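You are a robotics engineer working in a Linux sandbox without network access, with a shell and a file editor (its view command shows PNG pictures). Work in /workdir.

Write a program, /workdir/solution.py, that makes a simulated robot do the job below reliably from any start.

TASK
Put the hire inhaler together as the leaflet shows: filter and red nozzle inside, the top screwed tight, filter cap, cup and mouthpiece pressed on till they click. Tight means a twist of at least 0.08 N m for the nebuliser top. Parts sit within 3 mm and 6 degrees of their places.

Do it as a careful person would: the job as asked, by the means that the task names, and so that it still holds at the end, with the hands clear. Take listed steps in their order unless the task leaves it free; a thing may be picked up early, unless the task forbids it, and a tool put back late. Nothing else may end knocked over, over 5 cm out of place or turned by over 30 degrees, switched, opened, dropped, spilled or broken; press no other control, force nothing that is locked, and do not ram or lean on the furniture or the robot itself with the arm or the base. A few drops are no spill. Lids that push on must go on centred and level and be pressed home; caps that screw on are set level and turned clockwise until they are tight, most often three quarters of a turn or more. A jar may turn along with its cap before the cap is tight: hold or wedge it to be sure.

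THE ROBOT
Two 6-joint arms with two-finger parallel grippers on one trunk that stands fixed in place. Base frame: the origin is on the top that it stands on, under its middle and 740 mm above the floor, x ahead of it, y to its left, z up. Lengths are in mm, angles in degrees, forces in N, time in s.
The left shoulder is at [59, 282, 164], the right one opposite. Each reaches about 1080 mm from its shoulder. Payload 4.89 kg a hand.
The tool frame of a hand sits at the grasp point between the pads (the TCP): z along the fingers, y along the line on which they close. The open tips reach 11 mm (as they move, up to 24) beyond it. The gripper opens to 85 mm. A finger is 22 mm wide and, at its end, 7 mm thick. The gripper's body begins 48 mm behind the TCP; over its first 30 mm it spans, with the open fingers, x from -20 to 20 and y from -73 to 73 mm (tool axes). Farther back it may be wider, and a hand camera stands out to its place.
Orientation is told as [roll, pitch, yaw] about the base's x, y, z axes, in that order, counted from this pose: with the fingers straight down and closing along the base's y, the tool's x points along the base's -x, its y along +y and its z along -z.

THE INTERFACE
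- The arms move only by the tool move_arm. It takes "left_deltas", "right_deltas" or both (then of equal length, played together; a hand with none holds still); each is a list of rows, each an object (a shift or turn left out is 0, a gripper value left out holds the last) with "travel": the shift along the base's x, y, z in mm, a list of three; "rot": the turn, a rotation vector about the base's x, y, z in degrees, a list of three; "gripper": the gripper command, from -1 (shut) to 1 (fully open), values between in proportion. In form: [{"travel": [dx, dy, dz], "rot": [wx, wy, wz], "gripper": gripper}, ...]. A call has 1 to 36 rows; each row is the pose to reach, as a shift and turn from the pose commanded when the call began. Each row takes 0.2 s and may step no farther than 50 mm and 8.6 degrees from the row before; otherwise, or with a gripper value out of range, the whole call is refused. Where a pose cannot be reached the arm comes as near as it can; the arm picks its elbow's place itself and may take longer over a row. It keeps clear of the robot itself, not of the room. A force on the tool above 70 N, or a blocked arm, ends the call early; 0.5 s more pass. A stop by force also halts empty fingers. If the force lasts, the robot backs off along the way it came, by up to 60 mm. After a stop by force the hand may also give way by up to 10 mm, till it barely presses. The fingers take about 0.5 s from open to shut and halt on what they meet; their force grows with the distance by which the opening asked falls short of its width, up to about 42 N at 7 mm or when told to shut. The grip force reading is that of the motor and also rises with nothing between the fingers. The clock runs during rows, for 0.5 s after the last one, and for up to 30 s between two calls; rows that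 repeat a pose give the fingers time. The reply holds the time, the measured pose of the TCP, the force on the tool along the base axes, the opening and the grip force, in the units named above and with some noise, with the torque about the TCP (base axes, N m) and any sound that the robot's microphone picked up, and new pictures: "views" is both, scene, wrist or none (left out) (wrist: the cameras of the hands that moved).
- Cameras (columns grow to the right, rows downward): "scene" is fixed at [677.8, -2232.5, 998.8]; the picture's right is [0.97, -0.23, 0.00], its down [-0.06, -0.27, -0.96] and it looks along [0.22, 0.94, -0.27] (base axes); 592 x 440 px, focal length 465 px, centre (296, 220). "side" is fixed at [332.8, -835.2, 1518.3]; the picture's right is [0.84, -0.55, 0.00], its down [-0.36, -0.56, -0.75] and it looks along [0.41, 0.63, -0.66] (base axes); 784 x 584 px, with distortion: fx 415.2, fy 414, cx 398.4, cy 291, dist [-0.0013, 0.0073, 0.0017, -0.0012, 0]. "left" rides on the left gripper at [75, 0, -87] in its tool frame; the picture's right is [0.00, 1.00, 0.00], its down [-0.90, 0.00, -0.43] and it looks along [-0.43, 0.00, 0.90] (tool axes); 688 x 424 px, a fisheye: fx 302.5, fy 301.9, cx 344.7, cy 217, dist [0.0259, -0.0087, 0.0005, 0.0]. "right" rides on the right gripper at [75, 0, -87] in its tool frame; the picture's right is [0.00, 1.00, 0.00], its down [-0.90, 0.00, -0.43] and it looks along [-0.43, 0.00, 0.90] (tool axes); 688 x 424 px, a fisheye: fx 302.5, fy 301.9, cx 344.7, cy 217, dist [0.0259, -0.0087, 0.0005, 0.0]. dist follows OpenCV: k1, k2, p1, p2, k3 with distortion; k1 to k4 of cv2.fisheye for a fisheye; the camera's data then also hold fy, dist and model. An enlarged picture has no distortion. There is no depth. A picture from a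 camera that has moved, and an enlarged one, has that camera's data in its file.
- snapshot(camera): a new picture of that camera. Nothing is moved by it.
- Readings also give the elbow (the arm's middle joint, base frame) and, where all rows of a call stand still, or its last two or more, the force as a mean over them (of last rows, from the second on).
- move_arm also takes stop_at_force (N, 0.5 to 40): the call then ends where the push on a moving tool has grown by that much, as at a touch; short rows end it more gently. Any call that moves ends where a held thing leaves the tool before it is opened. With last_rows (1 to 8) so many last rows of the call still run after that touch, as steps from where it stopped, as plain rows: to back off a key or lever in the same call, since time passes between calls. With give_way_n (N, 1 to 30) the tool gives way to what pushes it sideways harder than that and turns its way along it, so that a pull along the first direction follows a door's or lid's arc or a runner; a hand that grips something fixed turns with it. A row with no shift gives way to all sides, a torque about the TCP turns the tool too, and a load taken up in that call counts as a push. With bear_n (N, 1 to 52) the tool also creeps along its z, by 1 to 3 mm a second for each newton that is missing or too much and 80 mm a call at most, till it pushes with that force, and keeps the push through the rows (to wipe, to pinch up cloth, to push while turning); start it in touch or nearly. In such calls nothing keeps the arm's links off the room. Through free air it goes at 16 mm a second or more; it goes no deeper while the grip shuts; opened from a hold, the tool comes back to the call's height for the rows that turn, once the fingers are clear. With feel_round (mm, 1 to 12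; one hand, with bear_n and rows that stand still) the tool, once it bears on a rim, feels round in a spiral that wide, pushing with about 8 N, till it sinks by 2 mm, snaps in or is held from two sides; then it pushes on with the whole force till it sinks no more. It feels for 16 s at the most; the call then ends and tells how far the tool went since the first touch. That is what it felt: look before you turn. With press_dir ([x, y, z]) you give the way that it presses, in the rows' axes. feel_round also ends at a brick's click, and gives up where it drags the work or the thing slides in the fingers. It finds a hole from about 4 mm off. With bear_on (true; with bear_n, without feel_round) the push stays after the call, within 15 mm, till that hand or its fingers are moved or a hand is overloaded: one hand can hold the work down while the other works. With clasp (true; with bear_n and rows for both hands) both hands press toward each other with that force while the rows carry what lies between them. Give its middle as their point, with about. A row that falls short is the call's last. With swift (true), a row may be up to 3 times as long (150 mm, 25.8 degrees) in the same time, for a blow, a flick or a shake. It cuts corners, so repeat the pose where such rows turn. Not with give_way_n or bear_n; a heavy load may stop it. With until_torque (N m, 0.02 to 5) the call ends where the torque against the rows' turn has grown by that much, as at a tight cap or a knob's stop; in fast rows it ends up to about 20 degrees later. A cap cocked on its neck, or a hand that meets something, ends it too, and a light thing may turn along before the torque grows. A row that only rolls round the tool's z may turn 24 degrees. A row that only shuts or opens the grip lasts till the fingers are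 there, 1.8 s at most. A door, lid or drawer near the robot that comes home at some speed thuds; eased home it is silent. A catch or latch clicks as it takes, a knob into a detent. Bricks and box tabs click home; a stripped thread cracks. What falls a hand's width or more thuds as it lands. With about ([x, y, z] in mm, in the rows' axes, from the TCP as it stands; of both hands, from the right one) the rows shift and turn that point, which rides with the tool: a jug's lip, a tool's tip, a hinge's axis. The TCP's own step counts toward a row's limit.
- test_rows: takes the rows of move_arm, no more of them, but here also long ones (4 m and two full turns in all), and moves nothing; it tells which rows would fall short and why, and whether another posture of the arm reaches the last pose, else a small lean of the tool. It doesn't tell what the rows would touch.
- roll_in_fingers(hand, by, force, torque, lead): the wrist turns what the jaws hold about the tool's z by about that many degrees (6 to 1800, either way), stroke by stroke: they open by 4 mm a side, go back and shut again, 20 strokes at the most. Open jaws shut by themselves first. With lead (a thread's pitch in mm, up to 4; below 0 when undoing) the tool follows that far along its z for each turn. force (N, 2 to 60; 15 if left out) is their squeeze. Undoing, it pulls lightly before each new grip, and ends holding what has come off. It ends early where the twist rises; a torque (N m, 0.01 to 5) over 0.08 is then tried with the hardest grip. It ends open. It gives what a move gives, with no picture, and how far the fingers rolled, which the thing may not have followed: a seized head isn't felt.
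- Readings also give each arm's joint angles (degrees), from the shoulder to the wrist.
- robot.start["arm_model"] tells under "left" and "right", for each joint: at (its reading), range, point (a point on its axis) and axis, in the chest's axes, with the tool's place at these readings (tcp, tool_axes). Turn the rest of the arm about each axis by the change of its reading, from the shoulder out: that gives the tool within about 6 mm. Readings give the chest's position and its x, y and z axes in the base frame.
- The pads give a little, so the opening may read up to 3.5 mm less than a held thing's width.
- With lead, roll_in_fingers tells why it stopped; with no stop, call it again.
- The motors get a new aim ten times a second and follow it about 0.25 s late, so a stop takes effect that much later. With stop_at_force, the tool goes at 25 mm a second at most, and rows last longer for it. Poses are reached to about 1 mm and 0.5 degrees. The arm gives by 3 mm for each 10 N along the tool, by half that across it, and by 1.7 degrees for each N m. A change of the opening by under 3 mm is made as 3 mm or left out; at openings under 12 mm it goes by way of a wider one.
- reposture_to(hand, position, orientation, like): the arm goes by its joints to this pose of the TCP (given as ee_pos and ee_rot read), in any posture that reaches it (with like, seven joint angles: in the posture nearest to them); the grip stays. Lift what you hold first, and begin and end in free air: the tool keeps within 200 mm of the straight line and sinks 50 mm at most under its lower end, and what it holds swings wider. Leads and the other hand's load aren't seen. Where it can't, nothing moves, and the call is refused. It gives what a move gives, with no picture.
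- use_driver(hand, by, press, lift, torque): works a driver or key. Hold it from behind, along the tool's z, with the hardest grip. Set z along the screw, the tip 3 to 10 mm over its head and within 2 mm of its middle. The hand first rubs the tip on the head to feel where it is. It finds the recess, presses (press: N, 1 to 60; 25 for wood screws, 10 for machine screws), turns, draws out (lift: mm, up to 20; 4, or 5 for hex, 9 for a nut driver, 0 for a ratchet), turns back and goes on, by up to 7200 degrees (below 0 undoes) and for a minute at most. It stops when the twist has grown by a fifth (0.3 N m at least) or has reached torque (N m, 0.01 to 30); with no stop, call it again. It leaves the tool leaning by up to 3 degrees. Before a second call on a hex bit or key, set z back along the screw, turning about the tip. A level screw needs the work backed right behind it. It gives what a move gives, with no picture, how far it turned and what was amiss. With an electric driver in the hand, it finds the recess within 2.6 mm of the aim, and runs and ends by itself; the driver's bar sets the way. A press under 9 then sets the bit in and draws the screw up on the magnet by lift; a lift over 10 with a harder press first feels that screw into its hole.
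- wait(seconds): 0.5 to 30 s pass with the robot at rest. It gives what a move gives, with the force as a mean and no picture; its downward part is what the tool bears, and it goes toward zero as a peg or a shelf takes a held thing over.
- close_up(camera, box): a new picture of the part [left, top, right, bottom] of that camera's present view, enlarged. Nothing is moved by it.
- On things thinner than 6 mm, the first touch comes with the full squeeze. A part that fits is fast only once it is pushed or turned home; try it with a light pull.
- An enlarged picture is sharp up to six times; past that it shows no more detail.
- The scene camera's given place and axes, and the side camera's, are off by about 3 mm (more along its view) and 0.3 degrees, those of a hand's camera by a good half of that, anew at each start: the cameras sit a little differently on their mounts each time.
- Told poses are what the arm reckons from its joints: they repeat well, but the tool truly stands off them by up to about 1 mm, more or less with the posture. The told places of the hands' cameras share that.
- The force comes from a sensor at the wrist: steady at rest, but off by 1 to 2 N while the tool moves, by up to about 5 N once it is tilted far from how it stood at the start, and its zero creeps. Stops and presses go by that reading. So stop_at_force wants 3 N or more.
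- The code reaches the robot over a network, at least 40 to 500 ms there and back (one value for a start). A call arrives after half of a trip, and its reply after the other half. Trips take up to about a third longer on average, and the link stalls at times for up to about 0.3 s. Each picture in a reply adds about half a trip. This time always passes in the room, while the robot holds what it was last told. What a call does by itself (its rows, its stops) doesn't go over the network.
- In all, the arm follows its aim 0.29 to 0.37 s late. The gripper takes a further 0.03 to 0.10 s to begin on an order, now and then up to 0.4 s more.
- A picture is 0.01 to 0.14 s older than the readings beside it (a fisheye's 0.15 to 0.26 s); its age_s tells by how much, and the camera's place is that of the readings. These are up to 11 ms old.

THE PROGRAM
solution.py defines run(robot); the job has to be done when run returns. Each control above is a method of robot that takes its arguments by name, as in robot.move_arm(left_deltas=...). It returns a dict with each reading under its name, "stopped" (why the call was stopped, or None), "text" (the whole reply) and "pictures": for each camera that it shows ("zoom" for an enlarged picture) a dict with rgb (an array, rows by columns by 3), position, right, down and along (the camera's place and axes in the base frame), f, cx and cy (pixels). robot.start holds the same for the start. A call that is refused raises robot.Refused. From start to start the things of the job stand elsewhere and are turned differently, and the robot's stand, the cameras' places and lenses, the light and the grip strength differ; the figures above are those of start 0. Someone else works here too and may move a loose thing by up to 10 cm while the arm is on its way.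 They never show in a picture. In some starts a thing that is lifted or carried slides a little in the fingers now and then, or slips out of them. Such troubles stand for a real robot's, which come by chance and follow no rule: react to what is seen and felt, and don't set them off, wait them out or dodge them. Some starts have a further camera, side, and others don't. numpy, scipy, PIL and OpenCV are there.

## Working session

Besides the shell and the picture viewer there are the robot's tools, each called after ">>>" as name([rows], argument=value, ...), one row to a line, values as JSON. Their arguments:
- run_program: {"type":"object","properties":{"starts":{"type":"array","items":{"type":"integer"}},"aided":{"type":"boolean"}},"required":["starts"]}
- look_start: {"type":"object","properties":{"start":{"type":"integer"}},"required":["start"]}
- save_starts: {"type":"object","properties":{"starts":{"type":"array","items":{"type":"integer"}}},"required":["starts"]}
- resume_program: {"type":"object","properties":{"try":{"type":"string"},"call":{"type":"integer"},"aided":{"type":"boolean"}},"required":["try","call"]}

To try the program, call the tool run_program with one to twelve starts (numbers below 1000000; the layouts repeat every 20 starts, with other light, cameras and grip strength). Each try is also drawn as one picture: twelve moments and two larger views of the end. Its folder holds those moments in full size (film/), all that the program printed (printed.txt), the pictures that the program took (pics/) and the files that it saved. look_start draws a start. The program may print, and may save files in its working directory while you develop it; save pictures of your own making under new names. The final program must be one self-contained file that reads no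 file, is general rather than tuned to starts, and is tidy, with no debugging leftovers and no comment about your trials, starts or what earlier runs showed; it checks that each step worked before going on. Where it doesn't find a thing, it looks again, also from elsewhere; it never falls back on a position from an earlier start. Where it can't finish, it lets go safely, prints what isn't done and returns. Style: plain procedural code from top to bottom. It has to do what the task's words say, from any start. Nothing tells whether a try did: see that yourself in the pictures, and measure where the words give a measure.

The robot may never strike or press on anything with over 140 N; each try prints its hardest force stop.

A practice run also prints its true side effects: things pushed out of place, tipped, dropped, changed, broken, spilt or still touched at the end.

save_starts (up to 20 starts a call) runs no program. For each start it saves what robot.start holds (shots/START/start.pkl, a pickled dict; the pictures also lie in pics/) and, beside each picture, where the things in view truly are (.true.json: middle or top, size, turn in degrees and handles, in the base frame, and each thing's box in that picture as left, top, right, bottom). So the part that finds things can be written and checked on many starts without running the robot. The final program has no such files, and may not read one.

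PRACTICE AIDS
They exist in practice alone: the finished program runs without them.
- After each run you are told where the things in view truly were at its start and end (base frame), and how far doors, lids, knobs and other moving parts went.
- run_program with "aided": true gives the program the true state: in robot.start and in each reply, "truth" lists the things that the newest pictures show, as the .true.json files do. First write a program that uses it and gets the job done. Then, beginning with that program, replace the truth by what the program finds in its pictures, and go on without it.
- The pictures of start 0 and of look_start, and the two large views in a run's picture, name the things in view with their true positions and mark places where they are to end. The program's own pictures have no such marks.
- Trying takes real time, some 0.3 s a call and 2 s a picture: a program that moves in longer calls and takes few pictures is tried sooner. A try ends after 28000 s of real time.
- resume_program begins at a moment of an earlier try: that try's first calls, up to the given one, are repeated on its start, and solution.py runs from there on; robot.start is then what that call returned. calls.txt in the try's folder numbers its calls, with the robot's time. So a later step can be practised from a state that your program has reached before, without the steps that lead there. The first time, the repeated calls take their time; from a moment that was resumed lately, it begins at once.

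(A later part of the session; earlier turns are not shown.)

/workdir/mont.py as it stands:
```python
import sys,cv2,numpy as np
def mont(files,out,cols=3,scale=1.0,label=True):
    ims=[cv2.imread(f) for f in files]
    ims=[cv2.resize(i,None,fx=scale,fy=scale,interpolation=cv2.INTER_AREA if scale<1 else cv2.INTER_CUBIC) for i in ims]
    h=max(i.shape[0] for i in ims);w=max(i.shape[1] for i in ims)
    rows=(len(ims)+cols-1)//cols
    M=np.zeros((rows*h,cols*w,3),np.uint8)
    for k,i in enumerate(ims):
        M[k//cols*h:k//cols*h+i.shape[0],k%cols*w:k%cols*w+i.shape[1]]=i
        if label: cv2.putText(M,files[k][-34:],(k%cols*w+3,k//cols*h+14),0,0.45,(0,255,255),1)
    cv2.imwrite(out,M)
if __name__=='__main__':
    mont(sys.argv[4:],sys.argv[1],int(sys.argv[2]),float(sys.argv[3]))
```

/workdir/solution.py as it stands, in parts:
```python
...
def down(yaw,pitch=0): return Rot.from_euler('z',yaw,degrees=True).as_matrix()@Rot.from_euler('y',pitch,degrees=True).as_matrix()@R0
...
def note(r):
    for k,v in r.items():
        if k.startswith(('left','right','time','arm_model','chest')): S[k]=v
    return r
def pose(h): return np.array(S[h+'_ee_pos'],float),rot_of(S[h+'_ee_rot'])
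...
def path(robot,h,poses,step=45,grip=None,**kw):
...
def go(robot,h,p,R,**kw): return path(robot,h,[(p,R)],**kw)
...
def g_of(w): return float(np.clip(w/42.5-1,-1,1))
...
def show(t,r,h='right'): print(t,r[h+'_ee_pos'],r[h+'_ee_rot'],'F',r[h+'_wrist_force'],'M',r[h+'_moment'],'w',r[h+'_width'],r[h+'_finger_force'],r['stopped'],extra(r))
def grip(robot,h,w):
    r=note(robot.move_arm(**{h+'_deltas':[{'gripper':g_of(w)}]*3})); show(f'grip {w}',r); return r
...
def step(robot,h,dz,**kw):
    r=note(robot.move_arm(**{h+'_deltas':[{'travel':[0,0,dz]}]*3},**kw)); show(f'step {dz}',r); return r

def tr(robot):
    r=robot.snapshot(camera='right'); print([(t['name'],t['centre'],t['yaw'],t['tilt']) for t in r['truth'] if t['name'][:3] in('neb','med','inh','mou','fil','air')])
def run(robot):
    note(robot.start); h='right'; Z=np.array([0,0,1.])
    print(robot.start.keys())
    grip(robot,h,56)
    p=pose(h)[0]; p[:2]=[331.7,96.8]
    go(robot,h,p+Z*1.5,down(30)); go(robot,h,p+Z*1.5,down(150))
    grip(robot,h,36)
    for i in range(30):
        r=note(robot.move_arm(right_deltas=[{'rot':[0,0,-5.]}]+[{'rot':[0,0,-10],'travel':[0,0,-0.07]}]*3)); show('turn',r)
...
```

```bash
cd /workdir; sed -e "s/'stops so far[^]]*\]//" runs/007_start0/printed.txt | cut -c1-260 | head -110; python3 mont.py /tmp/m.png 3 0.9 $(ls runs/007_start0/pics/*right.png | tail -5)
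```

```text
dict_keys(['stopped', 'text', 'time_s', 'left_ee_pos', 'left_ee_rot', 'left_wrist_force', 'left_mean force', 'left_moment', 'left_width', 'left_finger_force', 'left_joint angles', 'left_elbow', 'right_ee_pos', 'right_ee_rot', 'right_wrist_force', 'right_mean f
grip 56 [331.8, 96.2, 145.0] [1.0, 0.1, -86.8] F [0.5, 0.3, 0.5] M [-0.05, 0.08, 0.01] w 56.0 0.0 None [
go right [331.7  96.8 146.5] [330.0, 97.0, 143.9] [-1.3, -0.1, 29.8] None [49.6, 17.0, 0.0, 100.9, 117.6, 91.2, 19.9]
go right [331.7  96.8 146.5] [332.4, 97.2, 146.7] [0.3, 0.0, 150.0] None [49.0, 16.8, 0.0, 100.8, 117.3, 90.0, -101.0]
grip 36 [332.1, 96.7, 146.8] [0.3, 0.0, 149.9] F [0.3, -0.3, 0.0] M [-0.03, 0.05, -0.02] w 43.6 41.5 None [
turn [332.1, 96.7, 146.7] [0.4, 0.1, 139.9] F [-0.2, -3.2, 0.6] M [-0.06, 0.05, 0.01] w 43.6 40.7 None [
turn [332.1, 96.7, 146.6] [0.6, 0.2, 130.1] F [-0.2, -3.4, 0.7] M [-0.07, 0.07, 0.0] w 43.6 41.1 None [
turn [332.1, 96.6, 146.5] [0.4, 0.1, 119.9] F [-0.2, -4.0, 1.1] M [-0.14, 0.11, 0.02] w 43.6 41.6 None [
turn [332.1, 96.6, 146.4] [0.4, 0.3, 109.7] F [-0.5, -3.9, 0.8] M [-0.02, 0.03, -0.01] w 43.6 41.0 None [
turn [332.0, 96.6, 146.3] [0.4, 0.4, 99.8] F [-0.3, -3.5, 0.8] M [-0.06, 0.05, 0.0] w 43.6 40.8 None [
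turn [331.9, 96.6, 146.2] [0.3, 0.4, 90.0] F [-0.8, -3.2, 0.4] M [-0.08, -0.01, -0.02] w 43.6 41.0 None [
turn [331.9, 96.7, 146.1] [0.2, 0.4, 80.0] F [-0.5, -3.4, 0.6] M [-0.08, 0.05, 0.03] w 43.6 40.1 None [
turn [331.9, 96.6, 146.0] [0.3, 0.2, 69.8] F [-0.6, -3.6, 1.1] M [-0.24, 0.08, -0.01] w 43.6 40.6 None [
turn [331.8, 96.7, 146.0] [0.2, 0.4, 60.1] F [-0.6, -4.3, 0.9] M [-0.01, 0.07, 0.02] w 43.6 40.9 None [
turn [332.1, 96.9, 145.9] [0.3, 0.4, 49.9] F [-0.2, -4.0, 0.9] M [-0.06, 0.09, 0.0] w 43.6 41.6 None [
turn [332.1, 96.9, 145.8] [0.2, 0.4, 39.7] F [-0.3, -3.7, 0.7] M [-0.1, 0.07, 0.0] w 43.6 40.8 None [
turn [332.1, 96.9, 145.7] [0.2, 0.2, 29.9] F [-0.5, -4.3, 1.0] M [-0.18, 0.08, 0.02] w 43.6 40.9 None [
turn [332.0, 97.0, 145.6] [0.1, 0.2, 19.9] F [-0.5, -4.0, 0.7] M [-0.11, 0.09, 0.02] w 43.6 40.8 None [
turn [332.0, 97.0, 145.4] [0.2, 0.2, 9.9] F [-0.6, -3.8, 0.8] M [-0.1, 0.07, 0.03] w 43.6 40.0 None [
turn [331.9, 96.7, 145.4] [0.3, 0.3, 0.0] F [0.5, -0.8, 0.5] M [0.04, 0.08, 0.01] w 43.6 41.1 None [
turn [331.9, 96.7, 145.3] [0.3, 0.2, -9.8] F [0.5, -0.6, 0.5] M [0.01, 0.05, 0.02] w 43.6 40.6 None [
turn [331.9, 96.7, 145.1] [0.2, 0.2, -19.9] F [0.3, -0.3, 0.2] M [-0.05, 0.03, -0.02] w 43.6 41.0 None [
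turn [331.9, 96.7, 144.9] [0.2, 0.1, -29.9] F [0.4, -0.5, 0.5] M [-0.01, 0.04, 0.02] w 43.6 41.1 None [
turn [331.9, 96.9, 144.8] [0.1, 0.1, -40.0] F [0.4, 0.0, 0.5] M [-0.05, 0.02, -0.01] w 43.6 41.0 None [
turn [331.9, 97.0, 144.7] [0.1, 0.1, -50.1] F [-0.4, -3.1, 0.9] M [-0.09, 0.07, 0.02] w 43.6 40.9 None [
turn [331.9, 96.9, 144.5] [0.0, 0.1, -60.0] F [0.7, 0.1, 0.8] M [-0.05, 0.07, 0.02] w 43.6 41.3 None [
turn [332.0, 96.9, 144.4] [-0.1, 0.1, -70.0] F [-2.2, 0.5, 0.5] M [0.0, 0.17, 0.01] w 43.6 40.8 None [
turn [332.0, 96.9, 144.3] [-0.2, 0.1, -79.9] F [-2.4, 0.9, 0.2] M [-0.03, 0.13, 0.02] w 43.6 41.1 None [
[('inhaler compressor', [313.0, 61.0, 43.0], 62.0, 0), ('air filter', [291.0, 20.0, 88.0], 19.0, 1), ('filter cap', [201.0, -12.0, 12.0], 38.0, 0), ('medicine cup', [332.0, 97.0, 99.0], 14.0, 0), ('nebuliser top', [332.0, 97.0, 138.0], -44.0, 0), ('mouthpiece'
grip 60 [331.9, 96.9, 144.3] [0.3, -0.1, -79.9] F [0.7, 0.2, 0.3] M [-0.03, 0.08, -0.01] w 60.5 0.0 None [
go right [331.9  96.9 204.3] [331.7, 97.5, 204.8] [0.3, -0.1, -79.9] None [49.1, 13.5, 0.0, 96.0, 109.6, 90.3, 129.1]
go right [471.2 322.5 100. ] [471.4, 322.5, 99.7] [0.2, 0.3, 166.0] None [52.0, 55.8, 0.0, 43.2, 99.0, 90.4, -113.9]
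go right [471.2 322.5  36. ] [471.8, 322.1, 35.7] [-0.2, -0.1, 165.9] None [51.8, 58.2, 0.0, 48.2, 106.5, 89.8, -114.1]
grip 0 [471.8, 322.2, 35.9] [-0.2, -0.1, 165.9] F [0.6, 0.2, 0.6] M [-0.02, 0.07, 0.02] w 27.9 42.2 None [
go right [331.7  96.8 200.9] [331.2, 96.8, 200.8] [0.0, 0.2, 152.1] None [49.1, 13.6, 0.0, 96.5, 110.0, 90.2, -103.0]
touch [331.7, 97.0, 192.1] [0.0, 0.2, 152.1] F [0.7, 0.0, 0.1] M [-0.04, 0.05, 0.01] w 27.9 41.8 stopped in row 7 (right hand): the force on the tool changed by as much as was asked; the commanded pose now lies on the row's line, as far along as the tool got [
bottom at 156.2
step -1.5 [331.8, 97.0, 191.4] [0.0, 0.2, 152.1] F [0.6, -0.2, 0.4] M [0.02, 0.06, 0.02] w 27.9 41.8 None [
step -1.5 [332.1, 97.0, 190.6] [0.0, 0.3, 152.1] F [0.7, -0.7, 3.4] M [-0.03, 0.05, 0.02] w 27.9 41.2 None [
step -1.5 [332.1, 97.0, 190.2] [0.0, 0.3, 152.1] F [0.5, -0.9, 5.1] M [-0.03, 0.07, 0.03] w 27.9 41.7 None [
step -1.5 [332.0, 97.0, 189.4] [0.0, 0.3, 152.1] F [0.3, -1.4, 7.4] M [-0.04, 0.1, 0.02] w 27.9 41.7 None [
step -1.5 [332.1, 97.1, 188.9] [0.0, 0.3, 152.1] F [-0.3, -1.7, 9.4] M [-0.08, 0.09, 0.01] w 27.9 42.1 None [
step -1.5 [331.9, 96.9, 188.7] [0.0, 0.4, 152.1] F [1.2, -2.4, 11.2] M [-0.13, 0.08, 0.02] w 27.9 41.7 None [
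step -1.5 [331.9, 97.1, 184.9] [0.0, 0.4, 152.1] F [1.5, -1.8, 7.1] M [-0.16, 0.05, 0.01] w 27.9 41.8 None [
step -1.5 [332.0, 97.0, 184.6] [0.0, 0.3, 152.1] F [-0.3, -1.6, 9.7] M [-0.16, 0.12, 0.0] w 27.9 41.9 None [
step -1.5 [331.8, 96.7, 184.4] [0.0, 0.4, 152.1] F [1.1, -2.5, 11.8] M [-0.16, 0.1, 0.01] w 27.9 41.8 None [
step -1.5 [331.8, 96.7, 184.1] [0.0, 0.4, 152.1] F [0.6, -3.0, 14.6] M [-0.21, 0.09, 0.02] w 27.9 41.9 None [
step -1.5 [332.0, 97.0, 183.4] [0.0, 0.3, 152.1] F [-1.9, -3.3, 18.7] M [-0.22, 0.13, 0.01] w 27.9 41.6 None [
step -1.5 [331.8, 97.0, 183.2] [-0.1, 0.4, 152.1] F [-0.4, -4.1, 21.1] M [-0.22, 0.1, 0.01] w 27.9 41.7 None [
step -1.5 [332.2, 97.1, 182.7] [0.0, 0.3, 152.1] F [-2.7, -4.5, 23.6] M [-0.23, 0.14, 0.01] w 27.9 41.8 None [
step -1.5 [332.1, 97.1, 182.4] [-0.1, 0.4, 152.1] F [-0.7, -5.3, 25.7] M [-0.26, 0.1, 0.01] w 27.9 41.8 None [
step -1.5 [332.2, 97.2, 182.2] [-0.1, 0.2, 152.1] F [-0.7, -5.7, 28.1] M [-0.27, 0.11, 0.01] w 27.9 41.9 None [
step -1.5 [332.1, 97.1, 180.6] [-0.1, 0.2, 152.1] F [-0.9, -5.8, 29.7] M [-0.23, 0.1, 0.02] w 27.9 41.7 None [
step -1.5 [332.0, 97.2, 179.3] [-0.1, 0.2, 152.1] F [-0.9, -5.8, 30.0] M [-0.24, 0.11, 0.01] w 27.9 41.8 None [
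step -1.5 [332.3, 97.0, 177.8] [0.0, 0.0, 152.1] F [-3.1, -5.2, 29.6] M [-0.26, 0.16, 0.02] w 27.9 41.6 None [
step -1.5 [331.8, 97.2, 176.4] [-0.1, 0.1, 152.1] F [-1.4, -5.7, 29.5] M [-0.29, 0.1, 0.01] w 27.9 41.5 None [
step -1.5 [332.2, 97.1, 175.3] [0.0, 0.0, 152.1] F [-3.2, -5.8, 29.8] M [-0.27, 0.16, 0.01] w 27.9 42.2 None [
step -1.5 [331.9, 97.1, 174.0] [-0.1, 0.1, 152.1] F [-1.5, -6.6, 29.6] M [-0.26, 0.13, 0.01] w 27.9 42.2 None [
step -1.5 [332.1, 97.3, 172.6] [0.0, 0.0, 152.1] F [-3.9, -6.4, 30.0] M [-0.26, 0.15, 0.01] w 27.9 41.7 None [
step -1.5 [331.9, 97.1, 171.5] [0.0, 0.0, 152.1] F [-4.3, -6.7, 29.9] M [-0.22, 0.14, 0.01] w 27.9 41.3 None [
step -1.5 [331.9, 97.2, 169.1] [-0.1, 0.1, 152.1] F [-1.6, -7.0, 29.9] M [-0.25, 0.16, 0.0] w 27.9 41.9 None [
step -1.5 [332.1, 97.1, 167.1] [-0.1, 0.0, 152.1] F [-2.8, -5.1, 24.7] M [-0.2, 0.13, 0.01] w 27.9 42.4 None [
step -1.5 [331.9, 96.8, 163.9] [-0.1, 0.0, 152.1] F [-2.7, -4.7, 23.5] M [-0.18, 0.13, 0.01] w 27.9 41.6 None ['heard: snap', 
grip 45 [331.9, 96.7, 163.9] [0.0, 0.0, 152.1] F [0.3, 0.2, 0.6] M [-0.02, 0.02, 0.02] w 45.6 0.1 None [
go right [331.9  96.7 223.9] [331.6, 96.9, 213.6] [0.0, 0.0, 152.1] None [49.0, 13.0, 0.0, 95.2, 108.2, 90.0, -103.1]
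go right [331.7  96.8 260. ] [331.1, 96.5, 260.5] [-0.1, 0.0, 152.1] None [49.0, 11.3, 0.0, 90.2, 101.6, 90.0, -103.1]
[('inhaler compressor', [313.0, 61.0, 43.0], 62.0, 0), ('air filter', [291.0, 20.0, 88.0], 19.0, 1), ('filter cap', [201.0, -12.0, 12.0], 38.0, 0), ('medicine cup', [332.0, 97.0, 99.0], 14.0, 0), ('nebuliser top', [332.0, 97.0, 138.0], -44.0, 0), ('mouthpiece'
go right [200.4 -12.  100. ] [201.2, -11.9, 99.7] [-0.1, 0.0, 62.9] None [52.9, 0.9, 0.0, 128.2, 129.1, 90.1, -10.0]
go right [200.4 -12.   30. ] [199.6, -11.9, 29.9] [-0.1, 0.0, 62.9] None [53.0, 9.7, 0.0, 132.9, 142.5, 90.1, -9.8]
grip 0 [199.5, -11.9, 29.8] [0.0, 0.0, 62.9] F [0.4, 0.5, 0.9] M [-0.08, 0.05, 0.0] w 27.2 42.5 None [
go right [290.5  18.9 132.8] [291.0, 18.4, 132.8] [0.3, 0.0, 153.0] None [46.6, 6.5, 0.0, 116.0, 122.2, 90.1, -106.4]
touch [291.5, 18.7, 107.0] [0.3, 0.0, 153.0] F [0.2, 0.6, 1.3] M [-0.05, 0.01, -0.01] w 27.2 41.7 stopped in row 11 (right hand): the force on the tool changed by as much as was asked; the commanded pose now lies on the row's line, as far along as the tool got
bottom at 77.2
step -1.5 [291.5, 18.7, 106.9] [0.3, 0.0, 153.0] F [-0.1, 0.0, 3.3] M [-0.07, 0.03, 0.0] w 27.2 41.7 None [
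step -1.5 [291.5, 18.8, 106.9] [0.3, 0.0, 153.0] F [-1.2, -1.3, 8.6] M [-0.06, 0.04, 0.0] w 27.2 41.7 None [
step -1.5 [291.6, 18.9, 106.6] [0.3, 0.0, 153.0] F [-1.5, -1.6, 10.0] M [-0.05, 0.03, 0.0] w 27.2 41.6 None [
step -1.5 [291.6, 19.1, 105.1] [0.3, 0.1, 153.0] F [-1.7, -2.2, 11.5] M [-0.07, 0.08, -0.02] w 27.2 41.5 None [
step -1.5 [291.7, 19.2, 105.1] [0.2, 0.1, 153.0] F [-2.1, -2.6, 13.6] M [-0.06, 0.06, -0.03] w 27.2 42.0 None [
step -1.5 [291.6, 19.3, 104.9] [0.2, 0.2, 152.9] F [-0.7, -4.5, 18.4] M [-0.09, 0.03, -0.03] w 27.2 41.8 None [
step -1.5 [291.7, 19.3, 104.9] [0.2, 0.1, 153.0] F [-3.7, -4.7, 21.3] M [-0.12, 0.08, -0.04] w 27.2 42.0 None [
step -1.5 [291.6, 19.4, 104.7] [0.2, 0.2, 152.9] F [-2.1, -6.3, 26.2] M [-0.14, 0.07, -0.04] w 27.2 41.5 None [
step -1.5 [291.6, 19.3, 104.7] [0.1, 0.0, 153.0] F [-4.3, -3.1, 28.2] M [-0.11, 0.13, -0.04] w 27.2 41.8 None [
step -1.5 [291.5, 19.3, 103.3] [0.2, 0.2, 152.9] F [-2.5, -7.2, 29.5] M [-0.11, 0.11, -0.06] w 27.2 41.3 None [
step -1.5 [291.8, 19.2, 101.7] [0.2, 0.2, 152.9] F [-2.3, -7.2, 29.3] M [-0.11, 0.1, -0.05] w 27.2 41.3 None [
step -1.5 [291.7, 19.2, 100.5] [0.2, 0.1, 152.9] F [-4.7, -6.3, 28.9] M [-0.12, 0.14, -0.05] w 27.2 42.0 None [
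step -1.5 [291.4, 19.1, 98.4] [0.0, 0.1, 152.9] F [-1.7, -6.9, 26.0] M [-0.12, 0.11, -0.02] w 27.2 41.8 None [
step -1.5 [291.4, 19.1, 98.4] [0.0, 0.1, 152.9] F [-2.4, -8.3, 30.3] M [-0.09, 0.17, 0.0] w 27.2 41.8 None [
step -1.5 [291.4, 19.1, 98.4] [0.0, 0.1, 153.0] F [-4.8, -11.2, 37.6] M [0.08, 0.05, 0.02] w 27.2 41.2 None [
step -1.5 [291.5, 19.1, 98.4] [0.0, 0.1, 153.0] F [-3.4, -9.5, 36.5] M [-0.1, 0.22, -0.02] w 27.2 41.9 None [
step -1.5 [291.5, 19.1, 98.4] [0.0, 0.1, 153.0] F [-5.7, -12.2, 44.6] M [0.25, 0.12, -0.05] w 27.2 42.1 None [
step -1.5 [291.5, 19.1, 98.4] [0.0, 0.1, 153.0] F [-6.4, -13.2, 47.2] M [0.2, 0.12, 0.0] w 27.2 41.9 None [
grip 45 [291.5, 19.1, 98.6] [0.0, 0.1, 153.0] F [0.3, 0.3, 0.8] M [-0.02, 0.03, 0.01] w 44.9 0.1 None [
go right [290.5  18.9 230. ] [290.2, 18.6, 211.2] [-0.1, 0.1, 153.0] None [46.6, 1.2, 0.0, 109.1, 110.3, 90.1, -106.3]
[('inhaler compressor', [313.0, 61.0, 43.0], 62.0, 0), ('air filter', [291.0, 20.0, 86.0], 19.0, 0), ('filter cap', [291.0, 19.0, 87.0], 134.0, 0), ('medicine cup', [332.0, 97.0, 99.0], 14.0, 0), ('nebuliser top', [332.0, 97.0, 138.0], -44.0, 0), ('mouthpiece'
```

View /tmp/m.png

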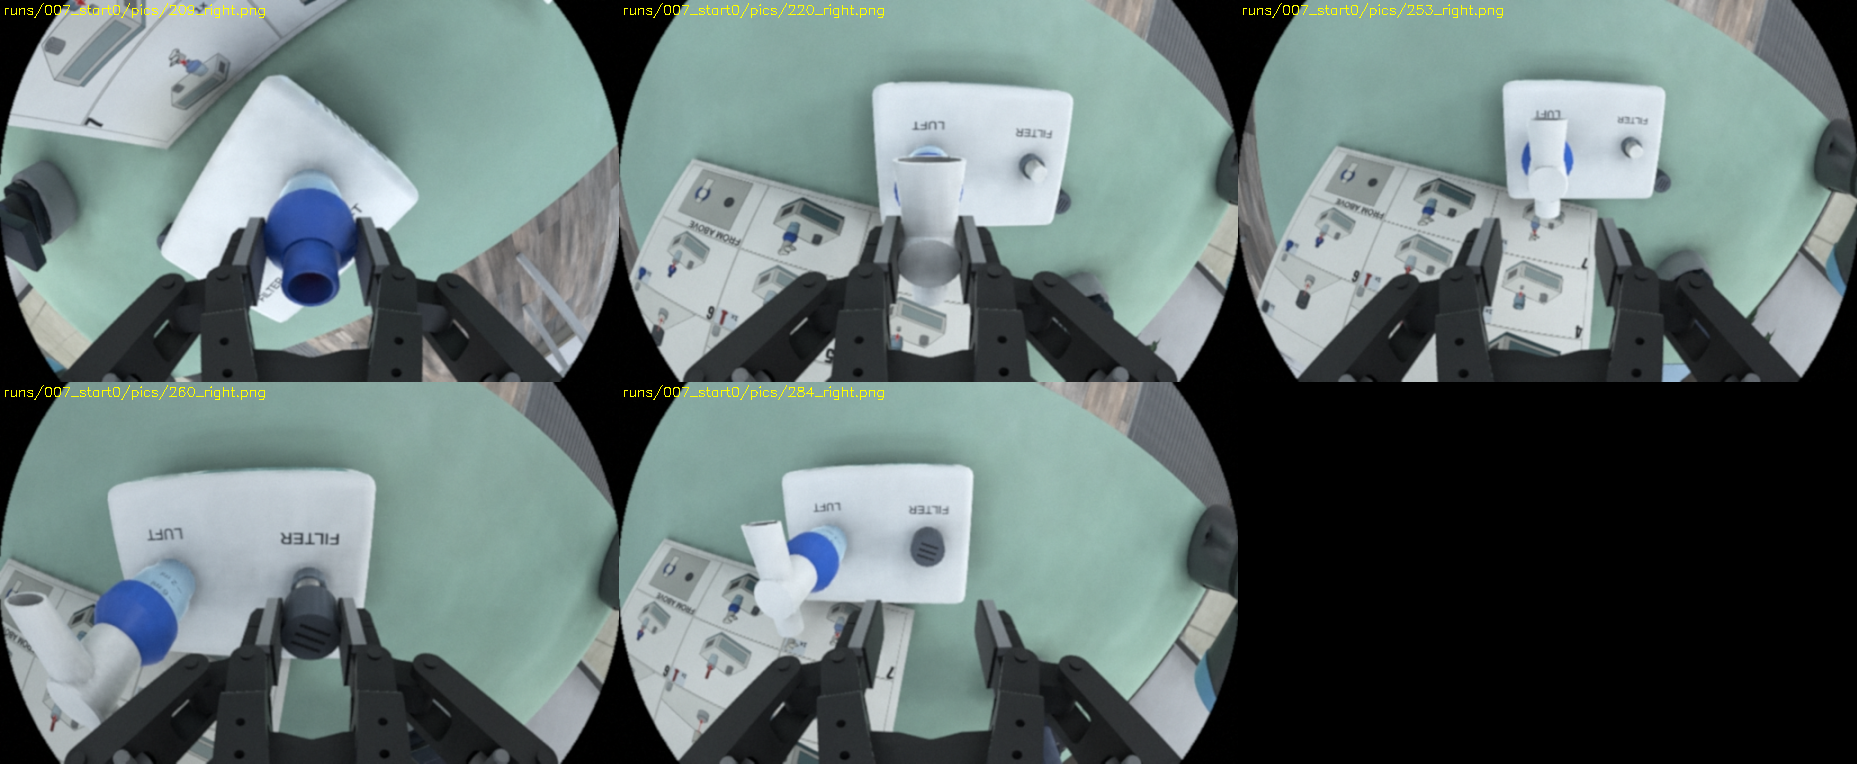

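```bash
cd /workdir; head -1 runs/007_start0/printed.txt; python3 - <<'E'
s=open('solution.py').read()
s=s[:s.index('def run(robot):')]+'''
def press(robot,h,fmax):
    r=step(robot,h,0); f0=np.array(r[h+'_mean force'])
    r=note(robot.move_arm(right_deltas=[{'travel':[0,0,-d]} for d in np.linspace(0,25,12)[1:].tolist()],stop_at_force=4)); show('touch',r)
    f=np.zeros(3)
    for i in range(14):
        r=note(robot.move_arm(right_deltas=[{'travel':[float(f[0]*.15),float(f[1]*.15),-2.5]}]*3)); show('press',r)
        f=np.array(r[h+'_mean force'])-f0
        if f[2]>fmax: break
    note(robot.move_arm(right_deltas=[{'travel':[0,0,20]},{'travel':[0,0,45]}]))
def run(robot):
    note(robot.start); h='right'; Z=np.array([0,0,1.])
    grip(robot,h,56)
    note(robot.move_arm(right_deltas=[{'travel':[0,0,2]}]))
    p=pose(h)[0]; p[:2]=[331.7,96.8]; p[2]=145
    go(robot,h,p,down(30)); go(robot,h,p,down(30))
    for i in range(2):
        r=note(robot.roll_in_fingers(hand=h,by=540,force=30,torque=0.15,lead=3)); show('roll',r)
        tr(robot)
    p=pose(h)[0]
    go(robot,h,p,down(100))
    grip(robot,h,0)
    for i in range(30):
        r=note(robot.move_arm(right_deltas=[{'rot':[0,0,-3]}]*3)); show('turn',r)
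        if abs(r['right_moment'][2])>0.6: break
        if i%10==9: tr(robot)
    tr(robot)
    grip(robot,h,60)
    go(robot,h,pose(h)[0]+60*Z,pose(h)[1])
    P=np.array([200.4,-12,0]); T=np.array([290.5,19.1,0]); yaw=63
    path(robot,h,[(P+260*Z,down(yaw)),(P+100*Z,down(yaw))],grip=g_of(44))
    go(robot,h,P+(10+24)*Z,down(yaw),stop_at_force=10)
    grip(robot,h,0); zg=pose(h)[0][2]
    path(robot,h,[(P+200*Z,down(yaw)),(P+200*Z,down(153)),(T+200*Z,down(153)),(T+(98+zg+5)*Z,down(153))])
    r=note(robot.move_arm(right_deltas=[{'travel':[0,0,-d]} for d in np.linspace(0,30,12)[1:].tolist()],stop_at_force=15)); show('touch',r)
    grip(robot,h,45)
    go(robot,h,T+132*Z,down(153))
    grip(robot,h,0)
    press(robot,h,50)
    tr(robot)
    P=np.array([471.2,322.5,0]); T=np.array([331.7,96.8,0]); yaw=166
    path(robot,h,[(pose(h)[0]*[1,1,0]+230*Z,down(153)),(T+230*Z,down(yaw)),(P+230*Z,down(yaw)),(P+100*Z,down(yaw))],grip=g_of(48))
    go(robot,h,P+(12+24)*Z,down(yaw))
    grip(robot,h,0); zg=pose(h)[0][2]
    path(robot,h,[(P+230*Z,down(yaw)),(T+230*Z,down(152)),(T+(160+zg+5)*Z,down(152))])
    r=note(robot.move_arm(right_deltas=[{'travel':[0,0,-d]} for d in np.linspace(0,25,12)[1:].tolist()],stop_at_force=18)); show('touch',r)
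    grip(robot,h,45)
    go(robot,h,T+218*Z,down(152))
    grip(robot,h,0)
    press(robot,h,50)
    tr(robot)
'''
open('solution.py','w').write(s)
E
```

```text
dict_keys(['stopped', 'text', 'time_s', 'left_ee_pos', 'left_ee_rot', 'left_wrist_force', 'left_mean force', 'left_moment', 'left_width', 'left_finger_force', 'left_joint angles', 'left_elbow', 'right_ee_pos', 'right_ee_rot', 'right_wrist_force', 'right_mean force', 'right_moment', 'right_width', 'right_finger_force', 'right_joint angles', 'right_elbow', "right joints allow a turn about the tool's z of", 'chest position', 'chest axes', 'stops so far', 'truth', 'pictures', 'arm_model'])
```

>>> resume_program(try="runs/006_start0", call=146, aided=true)

```text
start 0: the program ran to its end; ended at 426 s after 93 calls; force stops 0; side effects: none; picture: runs/008_start0/film.png
truly, at the start (base frame, mm): inhaler compressor middle [313.0, 61.0, 43.0], turned 63.0 degrees; air filter middle [263.0, -152.0, 10.0], turned 19.0 degrees; nozzle insert middle [113.0, -125.0, 23.0], turned 41.0 degrees; filter cap middle [201.0, -12.0, 12.0], turned 38.0 degrees; medicine cup middle [465.0, 30.0, 25.0], turned 15.0 degrees; nebuliser top middle [382.0, 222.0, 21.0], turned 64.0 degrees; mouthpiece middle [480.0, 320.0, 19.0], turned 76.0 degrees; leaflet middle [271.0, 305.0, 133.0], turned 47.0 degrees
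truly, at the end (base frame, mm): inhaler compressor middle [313.0, 61.0, 43.0], turned 62.0 degrees; air filter middle [291.0, 19.0, 85.0], turned 19.0 degrees; filter cap middle [291.0, 19.0, 86.0], turned 129.0 degrees; medicine cup middle [332.0, 97.0, 99.0], turned -80.0 degrees; nebuliser top middle [332.0, 97.0, 137.0], turned 151.0 degrees; mouthpiece middle [340.0, 93.0, 161.0], turned 63.0 degrees; leaflet middle [271.0, 305.0, 133.0], turned 47.0 degrees
08.4] [-0.3, 0.1, 151.7] F [0.3, -0.1, 1.3] M [0.02, 0.0, 0.0] w 0.0 32.6 stopped in row 4 (right hand): the force on the tool changed by as much as was asked; the commanded pose now lies on the row's line, as far along as the tool got ['stops so far: 2, the hardest at 106 N', "stopped in row 4 (right hand): the force on the tool changed by as much as was asked; the commanded pose now lies on the row's line, as far along as the tool got"]
press [331.7, 96.8, 208.3] [-0.4, 0.1, 151.7] F [0.0, -0.4, 5.0] M [0.01, 0.07, 0.0] w 0.0 32.1 None ['stops so far: 2, the hardest at 106 N']
press [331.7, 97.0, 208.2] [-0.4, 0.1, 151.7] F [-0.9, -1.3, 11.7] M [-0.04, 0.08, 0.01] w 0.0 32.1 None ['stops so far: 2, the hardest at 106 N']
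press [331.7, 96.7, 208.1] [-0.6, 0.1, 151.7] F [-0.5, -0.2, 16.5] M [0.01, 0.1, 0.0] w 0.0 32.0 None ['stops so far: 2, the hardest at 106 N']
press [331.7, 96.7, 207.4] [-0.7, 0.1, 151.7] F [-1.3, -0.4, 22.1] M [0.0, 0.09, 0.0] w 0.0 31.7 None ['stops so far: 2, the hardest at 106 N']
press [331.8, 96.9, 207.0] [-0.7, 0.1, 151.7] F [-1.8, -0.7, 25.4] M [-0.04, 0.12, 0.0] w 0.0 32.3 None ['stops so far: 2, the hardest at 106 N']
press [331.5, 97.3, 206.2] [-0.8, 0.3, 151.7] F [-0.7, -2.0, 30.4] M [-0.06, 0.1, -0.01] w 0.0 31.4 None ['stops so far: 2, the hardest at 106 N']
press [331.3, 96.4, 202.3] [-0.8, 0.2, 151.7] F [0.2, -1.0, 25.5] M [-0.06, 0.1, 0.02] w 0.0 31.3 None ['heard: snap', 'stops so far: 2, the hardest at 106 N']
press [331.6, 96.5, 202.3] [-0.8, 0.1, 151.7] F [-2.5, -2.7, 32.2] M [-0.11, 0.19, 0.0] w 0.0 31.8 None ['stops so far: 2, the hardest at 106 N']
press [331.4, 96.4, 202.2] [-1.0, 0.2, 151.7] F [-0.6, -1.1, 35.9] M [-0.06, 0.16, 0.01] w 0.0 31.9 None ['stops so far: 2, the hardest at 106 N']
press [331.5, 96.5, 202.2] [-0.8, 0.2, 151.7] F [-1.0, -2.1, 42.5] M [-0.09, 0.15, 0.0] w 0.0 32.2 None ['stops so far: 2, the hardest at 106 N']
press [331.6, 96.5, 202.2] [-0.8, 0.2, 151.7] F [-1.7, -3.0, 47.1] M [-0.12, 0.17, 0.0] w 0.0 32.0 None ['stops so far: 2, the hardest at 106 N']
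press [331.6, 96.3, 202.1] [-1.1, 0.1, 151.7] F [-1.9, -1.3, 53.0] M [-0.08, 0.15, 0.0] w 0.0 32.1 None ['stops so far: 2, the hardest at 106 N']
[('inhaler compressor', [313.0, 61.0, 43.0], 62.0, 0), ('air filter', [291.0, 19.0, 85.0], 19.0, 0), ('filter cap', [291.0, 19.0, 86.0], 129.0, 0), ('medicine cup', [332.0, 97.0, 99.0], -80.0, 0), ('nebuliser top', [332.0, 97.0, 137.0], 151.0, 0), ('mouthpiece', [340.0, 93.0, 161.0], 63.0, 0)]
```

```bash
cd /workdir; d=$(ls -d runs/* | tail -1); sed -e "s/'stops so far[^]]*\]//" -e "s/stopped in row[^[]*\[/STOP[/" $d/printed.txt | cut -c1-420 | head -110
```

```text
grip 56 [331.8, 96.2, 145.0] [1.0, 0.1, -86.8] F [0.7, 0.2, 0.4] M [-0.04, 0.09, 0.0] w 56.0 0.0 None [
go right [331.7  96.8 145. ] [332.1, 97.7, 144.7] [0.1, -0.1, 29.7] None [49.0, 16.8, 0.0, 101.2, 118.1, 90.0, 19.3]
go right [331.7  96.8 145. ] [331.9, 96.5, 144.5] [0.1, 0.0, 30.2] None [49.0, 16.7, 0.0, 101.4, 118.1, 90.0, 18.8]
roll [331.6, 96.9, 142.9] [-0.2, 0.0, -37.3] F [0.9, 0.1, 0.3] M [0.0, 0.1, 0.02] w 65.3 0.0 the twist at the wrist rose to the torque asked for [
[('inhaler compressor', [313.0, 61.0, 43.0], 62.0, 0), ('air filter', [291.0, 19.0, 88.0], 19.0, 1), ('filter cap', [201.0, -12.0, 12.0], 38.0, 0), ('medicine cup', [332.0, 97.0, 99.0], 11.0, 0), ('nebuliser top', [332.0, 97.0, 137.0], -117.0, 0), ('mouthpiece', [480.0, 320.0, 19.0], 76.0, 0)]
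roll [331.4, 97.1, 143.4] [-0.1, 0.1, -44.5] F [0.6, 0.3, 0.1] M [-0.04, 0.07, 0.01] w 64.4 0.0 the twist at the wrist rose to the torque asked for [
[('inhaler compressor', [313.0, 61.0, 43.0], 62.0, 0), ('air filter', [291.0, 19.0, 88.0], 19.0, 1), ('filter cap', [201.0, -12.0, 12.0], 38.0, 0), ('medicine cup', [332.0, 97.0, 99.0], 6.0, 0), ('nebuliser top', [332.0, 97.0, 137.0], -122.0, 0), ('mouthpiece', [480.0, 320.0, 19.0], 76.0, 0)]
go right [331.4  97.1 143.4] [331.2, 97.2, 143.2] [0.0, 0.0, 100.0] None [49.0, 16.8, 0.0, 101.4, 118.3, 90.0, -51.0]
grip 0 [331.5, 97.3, 143.4] [0.0, 0.0, 100.1] F [0.8, 0.4, 0.3] M [-0.04, 0.06, 0.0] w 43.9 41.7 None [
turn [331.5, 97.3, 143.4] [0.1, 0.0, 97.4] F [0.9, 0.3, 0.4] M [-0.05, 0.05, 0.04] w 43.9 41.0 None [
turn [331.6, 97.3, 143.4] [0.1, 0.0, 94.1] F [0.8, 0.3, 0.4] M [-0.06, 0.07, 0.07] w 43.9 41.3 None [
turn [331.6, 97.3, 143.4] [0.1, 0.0, 91.2] F [0.7, 0.0, 0.5] M [-0.01, 0.07, 0.06] w 43.9 40.8 None [
turn [331.6, 97.3, 143.4] [0.2, 0.0, 88.2] F [0.7, 0.2, 0.4] M [-0.03, 0.08, 0.05] w 43.9 41.3 None [
turn [331.6, 97.3, 143.4] [0.2, 0.0, 85.4] F [0.5, 0.2, 0.4] M [-0.03, -0.01, 0.1] w 43.9 41.6 None [
turn [331.7, 97.3, 143.4] [0.2, 0.0, 82.2] F [0.5, 0.3, 0.1] M [-0.06, 0.03, 0.07] w 43.9 41.5 None [
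turn [331.7, 97.3, 143.4] [0.2, 0.0, 79.1] F [0.8, 0.1, 0.4] M [-0.04, 0.07, 0.08] w 43.9 40.9 None [
turn [331.7, 97.2, 143.4] [0.2, 0.0, 76.3] F [0.3, 0.1, 0.2] M [-0.03, 0.03, 0.08] w 43.9 41.6 None [
turn [331.7, 97.2, 143.4] [0.2, 0.0, 73.3] F [0.4, -0.2, 0.6] M [0.0, 0.01, 0.07] w 43.9 41.7 None [
turn [331.7, 97.2, 143.3] [0.2, 0.0, 70.2] F [0.7, 0.1, 0.4] M [-0.06, 0.04, 0.06] w 43.9 41.6 None [
[('inhaler compressor', [313.0, 61.0, 43.0], 62.0, 0), ('air filter', [291.0, 19.0, 88.0], 19.0, 1), ('filter cap', [201.0, -12.0, 12.0], 38.0, 0), ('medicine cup', [332.0, 97.0, 99.0], -22.0, 0), ('nebuliser top', [332.0, 97.0, 137.0], -151.0, 0), ('mouthpiece', [480.0, 320.0, 19.0], 76.0, 0)]
turn [331.8, 97.2, 143.3] [0.2, 0.0, 67.3] F [0.2, 0.1, 0.4] M [-0.03, -0.01, 0.07] w 43.9 41.8 None [
turn [331.8, 97.2, 143.3] [0.2, 0.0, 64.1] F [0.5, 0.2, 0.4] M [-0.05, 0.04, 0.08] w 43.9 41.5 None [
turn [331.8, 97.2, 143.3] [0.3, 0.0, 61.2] F [0.4, -0.1, 0.5] M [0.0, 0.05, 0.08] w 43.9 41.7 None [
turn [331.7, 97.1, 143.3] [0.2, -0.1, 58.3] F [0.6, 0.1, 0.5] M [0.05, 0.29, 0.08] w 43.9 41.6 None [
turn [331.7, 97.1, 143.3] [0.5, -0.1, 55.2] F [1.3, 0.0, 0.6] M [0.07, 0.38, 0.05] w 43.9 41.5 None [
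turn [331.7, 97.0, 143.3] [0.5, -0.2, 52.3] F [1.1, -0.4, 0.4] M [0.16, 0.28, 0.07] w 43.9 41.7 None [
turn [331.8, 97.1, 143.3] [0.5, 0.0, 49.4] F [1.2, -0.3, 0.8] M [0.06, 0.32, 0.08] w 43.6 42.1 None [
turn [331.9, 97.2, 143.3] [0.3, 0.1, 46.3] F [1.3, -0.1, 0.3] M [0.13, 0.2, 0.08] w 43.6 41.1 None [
turn [331.8, 97.1, 143.3] [0.4, -0.2, 43.2] F [1.2, -0.3, 0.3] M [0.13, 0.29, 0.08] w 43.6 41.7 None [
turn [331.9, 97.2, 143.3] [0.3, -0.1, 40.2] F [1.2, -0.2, 0.4] M [0.19, 0.21, 0.09] w 43.6 41.4 None [
[('inhaler compressor', [313.0, 61.0, 43.0], 62.0, 0), ('air filter', [291.0, 20.0, 88.0], 19.0, 1), ('filter cap', [201.0, -12.0, 12.0], 38.0, 0), ('medicine cup', [332.0, 97.0, 99.0], -51.0, 0), ('nebuliser top', [332.0, 97.0, 137.0], -180.0, 0), ('mouthpiece', [480.0, 320.0, 19.0], 76.0, 0)]
turn [332.0, 97.1, 143.3] [0.4, -0.1, 37.2] F [0.7, 0.0, 0.3] M [-0.02, 0.04, 0.07] w 43.6 41.7 None [
turn [332.0, 97.1, 143.3] [0.4, -0.1, 34.1] F [0.5, -0.1, 0.3] M [0.01, 0.03, 0.07] w 43.6 41.8 None [
turn [332.0, 97.2, 143.3] [0.2, 0.1, 31.3] F [0.6, 0.0, 0.4] M [0.08, 0.02, 0.07] w 43.6 41.3 None [
turn [332.0, 97.1, 143.3] [0.3, -0.1, 28.3] F [3.7, -0.5, 0.6] M [0.07, 0.01, 0.08] w 43.6 41.6 None [
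turn [332.0, 97.1, 143.3] [0.3, 0.0, 25.3] F [1.4, -0.8, 0.2] M [0.27, 0.25, 0.08] w 43.6 41.5 None [
turn [331.8, 97.0, 143.3] [0.3, -0.1, 22.4] F [3.7, -1.5, 0.4] M [0.27, 0.18, 0.08] w 43.6 41.0 None [
turn [332.0, 97.0, 143.3] [0.3, 0.1, 19.4] F [1.0, -0.3, 0.1] M [0.14, 0.06, 0.07] w 43.6 41.7 None [
turn [332.0, 97.0, 143.3] [0.2, 0.0, 16.1] F [0.3, -0.2, 0.2] M [0.08, -0.03, 0.06] w 43.6 41.0 None [
turn [331.9, 97.0, 143.3] [0.1, -0.2, 13.2] F [3.8, -0.6, 0.2] M [0.03, 0.07, 0.07] w 43.6 41.7 None [
turn [332.0, 96.9, 143.2] [0.3, -0.2, 10.1] F [0.9, -0.1, 0.4] M [0.06, 0.02, 0.07] w 43.6 41.5 None [
[('inhaler compressor', [313.0, 61.0, 43.0], 62.0, 0), ('air filter', [291.0, 20.0, 88.0], 19.0, 1), ('filter cap', [201.0, -12.0, 12.0], 38.0, 0), ('medicine cup', [332.0, 97.0, 99.0], -80.0, 0), ('nebuliser top', [332.0, 97.0, 137.0], 151.0, 0), ('mouthpiece', [480.0, 320.0, 19.0], 76.0, 0)]
[('inhaler compressor', [313.0, 61.0, 43.0], 62.0, 0), ('air filter', [291.0, 20.0, 88.0], 19.0, 1), ('filter cap', [201.0, -12.0, 12.0], 38.0, 0), ('medicine cup', [332.0, 97.0, 99.0], -80.0, 0), ('nebuliser top', [332.0, 97.0, 137.0], 151.0, 0), ('mouthpiece', [480.0, 320.0, 19.0], 76.0, 0)]
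grip 60 [331.1, 97.2, 143.3] [-0.1, 0.0, 10.1] F [0.5, 0.4, 0.4] M [-0.05, 0.05, 0.0] w 60.5 0.1 None [
go right [331.1  97.2 203.3] [331.7, 96.8, 204.2] [-0.1, 0.0, 10.1] None [49.0, 13.5, 0.0, 96.0, 109.4, 90.1, 38.9]
go right [200.4 -12.  100. ] [199.9, -12.1, 99.7] [0.2, 0.0, 63.1] None [52.9, 0.8, 0.0, 128.3, 129.0, 89.8, -10.2]
go right [200.4 -12.   34. ] [200.4, -12.0, 33.7] [0.2, 0.0, 63.1] None [52.8, 9.1, 0.0, 132.6, 141.7, 89.8, -10.3]
grip 0 [200.4, -11.9, 33.8] [0.2, 0.0, 63.1] F [0.4, 0.6, 0.9] M [-0.1, 0.05, -0.01] w 27.6 42.0 None [
go right [290.5  19.1 136.8] [290.9, 19.1, 136.8] [-0.3, 0.1, 152.7] None [46.6, 6.0, 0.0, 116.1, 122.4, 90.0, -106.1]
touch [291.0, 19.0, 116.1] [-0.3, 0.1, 152.7] F [0.4, 0.2, 0.8] M [-0.03, 0.04, -0.02] w 27.6 42.1 STOP[
grip 45 [291.1, 19.2, 116.5] [-0.3, 0.1, 152.7] F [0.3, 0.4, 0.7] M [-0.04, 0.03, -0.02] w 45.2 0.0 None [
go right [290.5  19.1 132. ] [290.0, 19.4, 131.9] [-0.1, -0.4, 153.2] None [46.5, 6.4, 0.0, 116.4, 122.9, 89.6, -106.7]
grip 0 [290.1, 19.5, 131.8] [-0.1, -0.4, 153.2] F [0.7, 0.7, 0.2] M [-0.08, 0.08, -0.03] w 0.0 33.3 None [
step 0 [290.0, 19.5, 131.8] [-0.1, -0.4, 153.2] F [0.5, 0.5, 0.3] M [-0.05, 0.04, -0.02] w 0.0 33.5 None [
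touch [290.7, 19.4, 125.8] [-0.1, -0.4, 153.2] F [0.5, 0.2, 0.6] M [-0.03, 0.01, -0.01] w 0.0 32.1 STOP[
press [290.7, 19.1, 125.6] [-0.2, -0.4, 153.2] F [-0.4, -0.1, 5.3] M [-0.09, 0.04, -0.01] w 0.0 32.1 None [
press [290.9, 19.4, 125.0] [-0.3, -0.4, 153.2] F [-0.3, 0.5, 9.7] M [-0.05, 0.04, -0.01] w 0.0 31.3 None [
press [290.7, 19.4, 123.4] [-0.3, -0.4, 153.2] F [-1.2, -0.1, 12.9] M [-0.01, 0.08, -0.01] w 0.0 32.0 None [
press [290.6, 19.6, 123.3] [-0.2, -0.1, 153.2] F [0.6, -0.8, 16.9] M [-0.05, 0.06, -0.02] w 0.0 31.5 None [
press [290.6, 19.9, 123.1] [-0.2, -0.1, 153.2] F [-0.2, -2.0, 24.2] M [-0.08, 0.06, -0.01] w 0.0 31.9 None [
press [290.8, 19.9, 122.9] [-0.4, -0.1, 153.2] F [-0.5, -0.9, 28.6] M [-0.06, 0.07, -0.01] w 0.0 31.7 None [
press [291.2, 19.6, 122.0] [-0.3, -0.1, 153.2] F [-1.8, -2.9, 32.4] M [-0.15, 0.11, -0.01] w 0.0 32.2 None ['heard: snap', 
press [291.2, 19.5, 121.9] [-0.4, -0.1, 153.2] F [-3.2, -3.4, 39.3] M [-0.13, 0.13, -0.02] w 0.0 31.8 None [
press [291.1, 19.4, 121.9] [-0.6, -0.1, 153.2] F [-3.3, -1.3, 43.8] M [-0.09, 0.14, -0.02] w 0.0 32.0 None [
press [291.0, 19.4, 121.9] [-0.7, 0.0, 153.2] F [-1.7, -3.1, 50.9] M [-0.1, 0.1, -0.01] w 0.0 32.0 None [
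[('inhaler compressor', [313.0, 61.0, 43.0], 62.0, 0), ('air filter', [291.0, 19.0, 85.0], 19.0, 0), ('filter cap', [291.0, 19.0, 86.0], 129.0, 0), ('medicine cup', [332.0, 97.0, 99.0], -80.0, 0), ('nebuliser top', [332.0, 97.0, 137.0], 151.0, 0), ('mouthpiece', [480.0, 320.0, 19.0], 76.0, 0)]
go right [471.2 322.5 100. ] [471.5, 322.6, 99.7] [-0.1, 0.1, 165.9] None [51.9, 55.7, 0.0, 43.4, 99.2, 90.0, -113.9]
go right [471.2 322.5  36. ] [471.3, 322.3, 35.6] [0.0, 0.1, 165.9] None [51.9, 58.3, 0.0, 48.1, 106.4, 90.0, -113.9]
grip 0 [470.5, 322.2, 35.8] [-0.1, 0.1, 165.9] F [0.6, 0.1, 0.9] M [0.0, 0.05, -0.01] w 27.9 42.4 None [
go right [331.7  96.8 200.8] [331.7, 96.7, 200.9] [0.2, -0.2, 152.2] None [48.9, 13.7, 0.0, 96.3, 109.7, 89.9, -103.3]
touch [332.1, 97.2, 183.1] [0.2, -0.2, 152.2] F [-2.5, -3.1, 16.8] M [-0.15, 0.1, -0.01] w 27.9 41.8 None [
grip 45 [332.1, 97.1, 183.1] [0.2, -0.2, 152.2] F [0.1, 0.2, 1.0] M [-0.01, 0.01, -0.01] w 44.9 0.2 None [
go right [331.7  96.8 218. ] [331.9, 96.8, 210.9] [-0.3, 0.2, 151.7] None [49.0, 13.0, 0.0, 95.7, 109.1, 90.1, -102.7]
grip 0 [331.8, 96.8, 210.9] [-0.3, 0.1, 151.7] F [0.2, 0.2, 0.1] M [-0.01, 0.0, 0.0] w 0.0 34.0 None [
step 0 [331.8, 96.8, 210.9] [-0.3, 0.1, 151.7] F [0.3, 0.1, 0.1] M [0.01, 0.03, 0.0] w 0.0 34.4 None [
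touch [331.7, 96.7, 208.4] [-0.3, 0.1, 151.7] F [0.3, -0.1, 1.3] M [0.02, 0.0, 0.0] w 0.0 32.6 STOP[
press [331.7, 96.8, 208.3] [-0.4, 0.1, 151.7] F [0.0, -0.4, 5.0] M [0.01, 0.07, 0.0] w 0.0 32.1 None [
press [331.7, 97.0, 208.2] [-0.4, 0.1, 151.7] F [-0.9, -1.3, 11.7] M [-0.04, 0.08, 0.01] w 0.0 32.1 None [
press [331.7, 96.7, 208.1] [-0.6, 0.1, 151.7] F [-0.5, -0.2, 16.5] M [0.01, 0.1, 0.0] w 0.0 32.0 None [
press [331.7, 96.7, 207.4] [-0.7, 0.1, 151.7] F [-1.3, -0.4, 22.1] M [0.0, 0.09, 0.0] w 0.0 31.7 None [
press [331.8, 96.9, 207.0] [-0.7, 0.1, 151.7] F [-1.8, -0.7, 25.4] M [-0.04, 0.12, 0.0] w 0.0 32.3 None [
press [331.5, 97.3, 206.2] [-0.8, 0.3, 151.7] F [-0.7, -2.0, 30.4] M [-0.06, 0.1, -0.01] w 0.0 31.4 None [
press [331.3, 96.4, 202.3] [-0.8, 0.2, 151.7] F [0.2, -1.0, 25.5] M [-0.06, 0.1, 0.02] w 0.0 31.3 None ['heard: snap', 
press [331.6, 96.5, 202.3] [-0.8, 0.1, 151.7] F [-2.5, -2.7, 32.2] M [-0.11, 0.19, 0.0] w 0.0 31.8 None [
press [331.4, 96.4, 202.2] [-1.0, 0.2, 151.7] F [-0.6, -1.1, 35.9] M [-0.06, 0.16, 0.01] w 0.0 31.9 None [
press [331.5, 96.5, 202.2] [-0.8, 0.2, 151.7] F [-1.0, -2.1, 42.5] M [-0.09, 0.15, 0.0] w 0.0 32.2 None [
press [331.6, 96.5, 202.2] [-0.8, 0.2, 151.7] F [-1.7, -3.0, 47.1] M [-0.12, 0.17, 0.0] w 0.0 32.0 None [
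press [331.6, 96.3, 202.1] [-1.1, 0.1, 151.7] F [-1.9, -1.3, 53.0] M [-0.08, 0.15, 0.0] w 0.0 32.1 None [
[('inhaler compressor', [313.0, 61.0, 43.0], 62.0, 0), ('air filter', [291.0, 19.0, 85.0], 19.0, 0), ('filter cap', [291.0, 19.0, 86.0], 129.0, 0), ('medicine cup', [332.0, 97.0, 99.0], -80.0, 0), ('nebuliser top', [332.0, 97.0, 137.0], 151.0, 0), ('mouthpiece', [340.0, 93.0, 161.0], 63.0, 0)]
```

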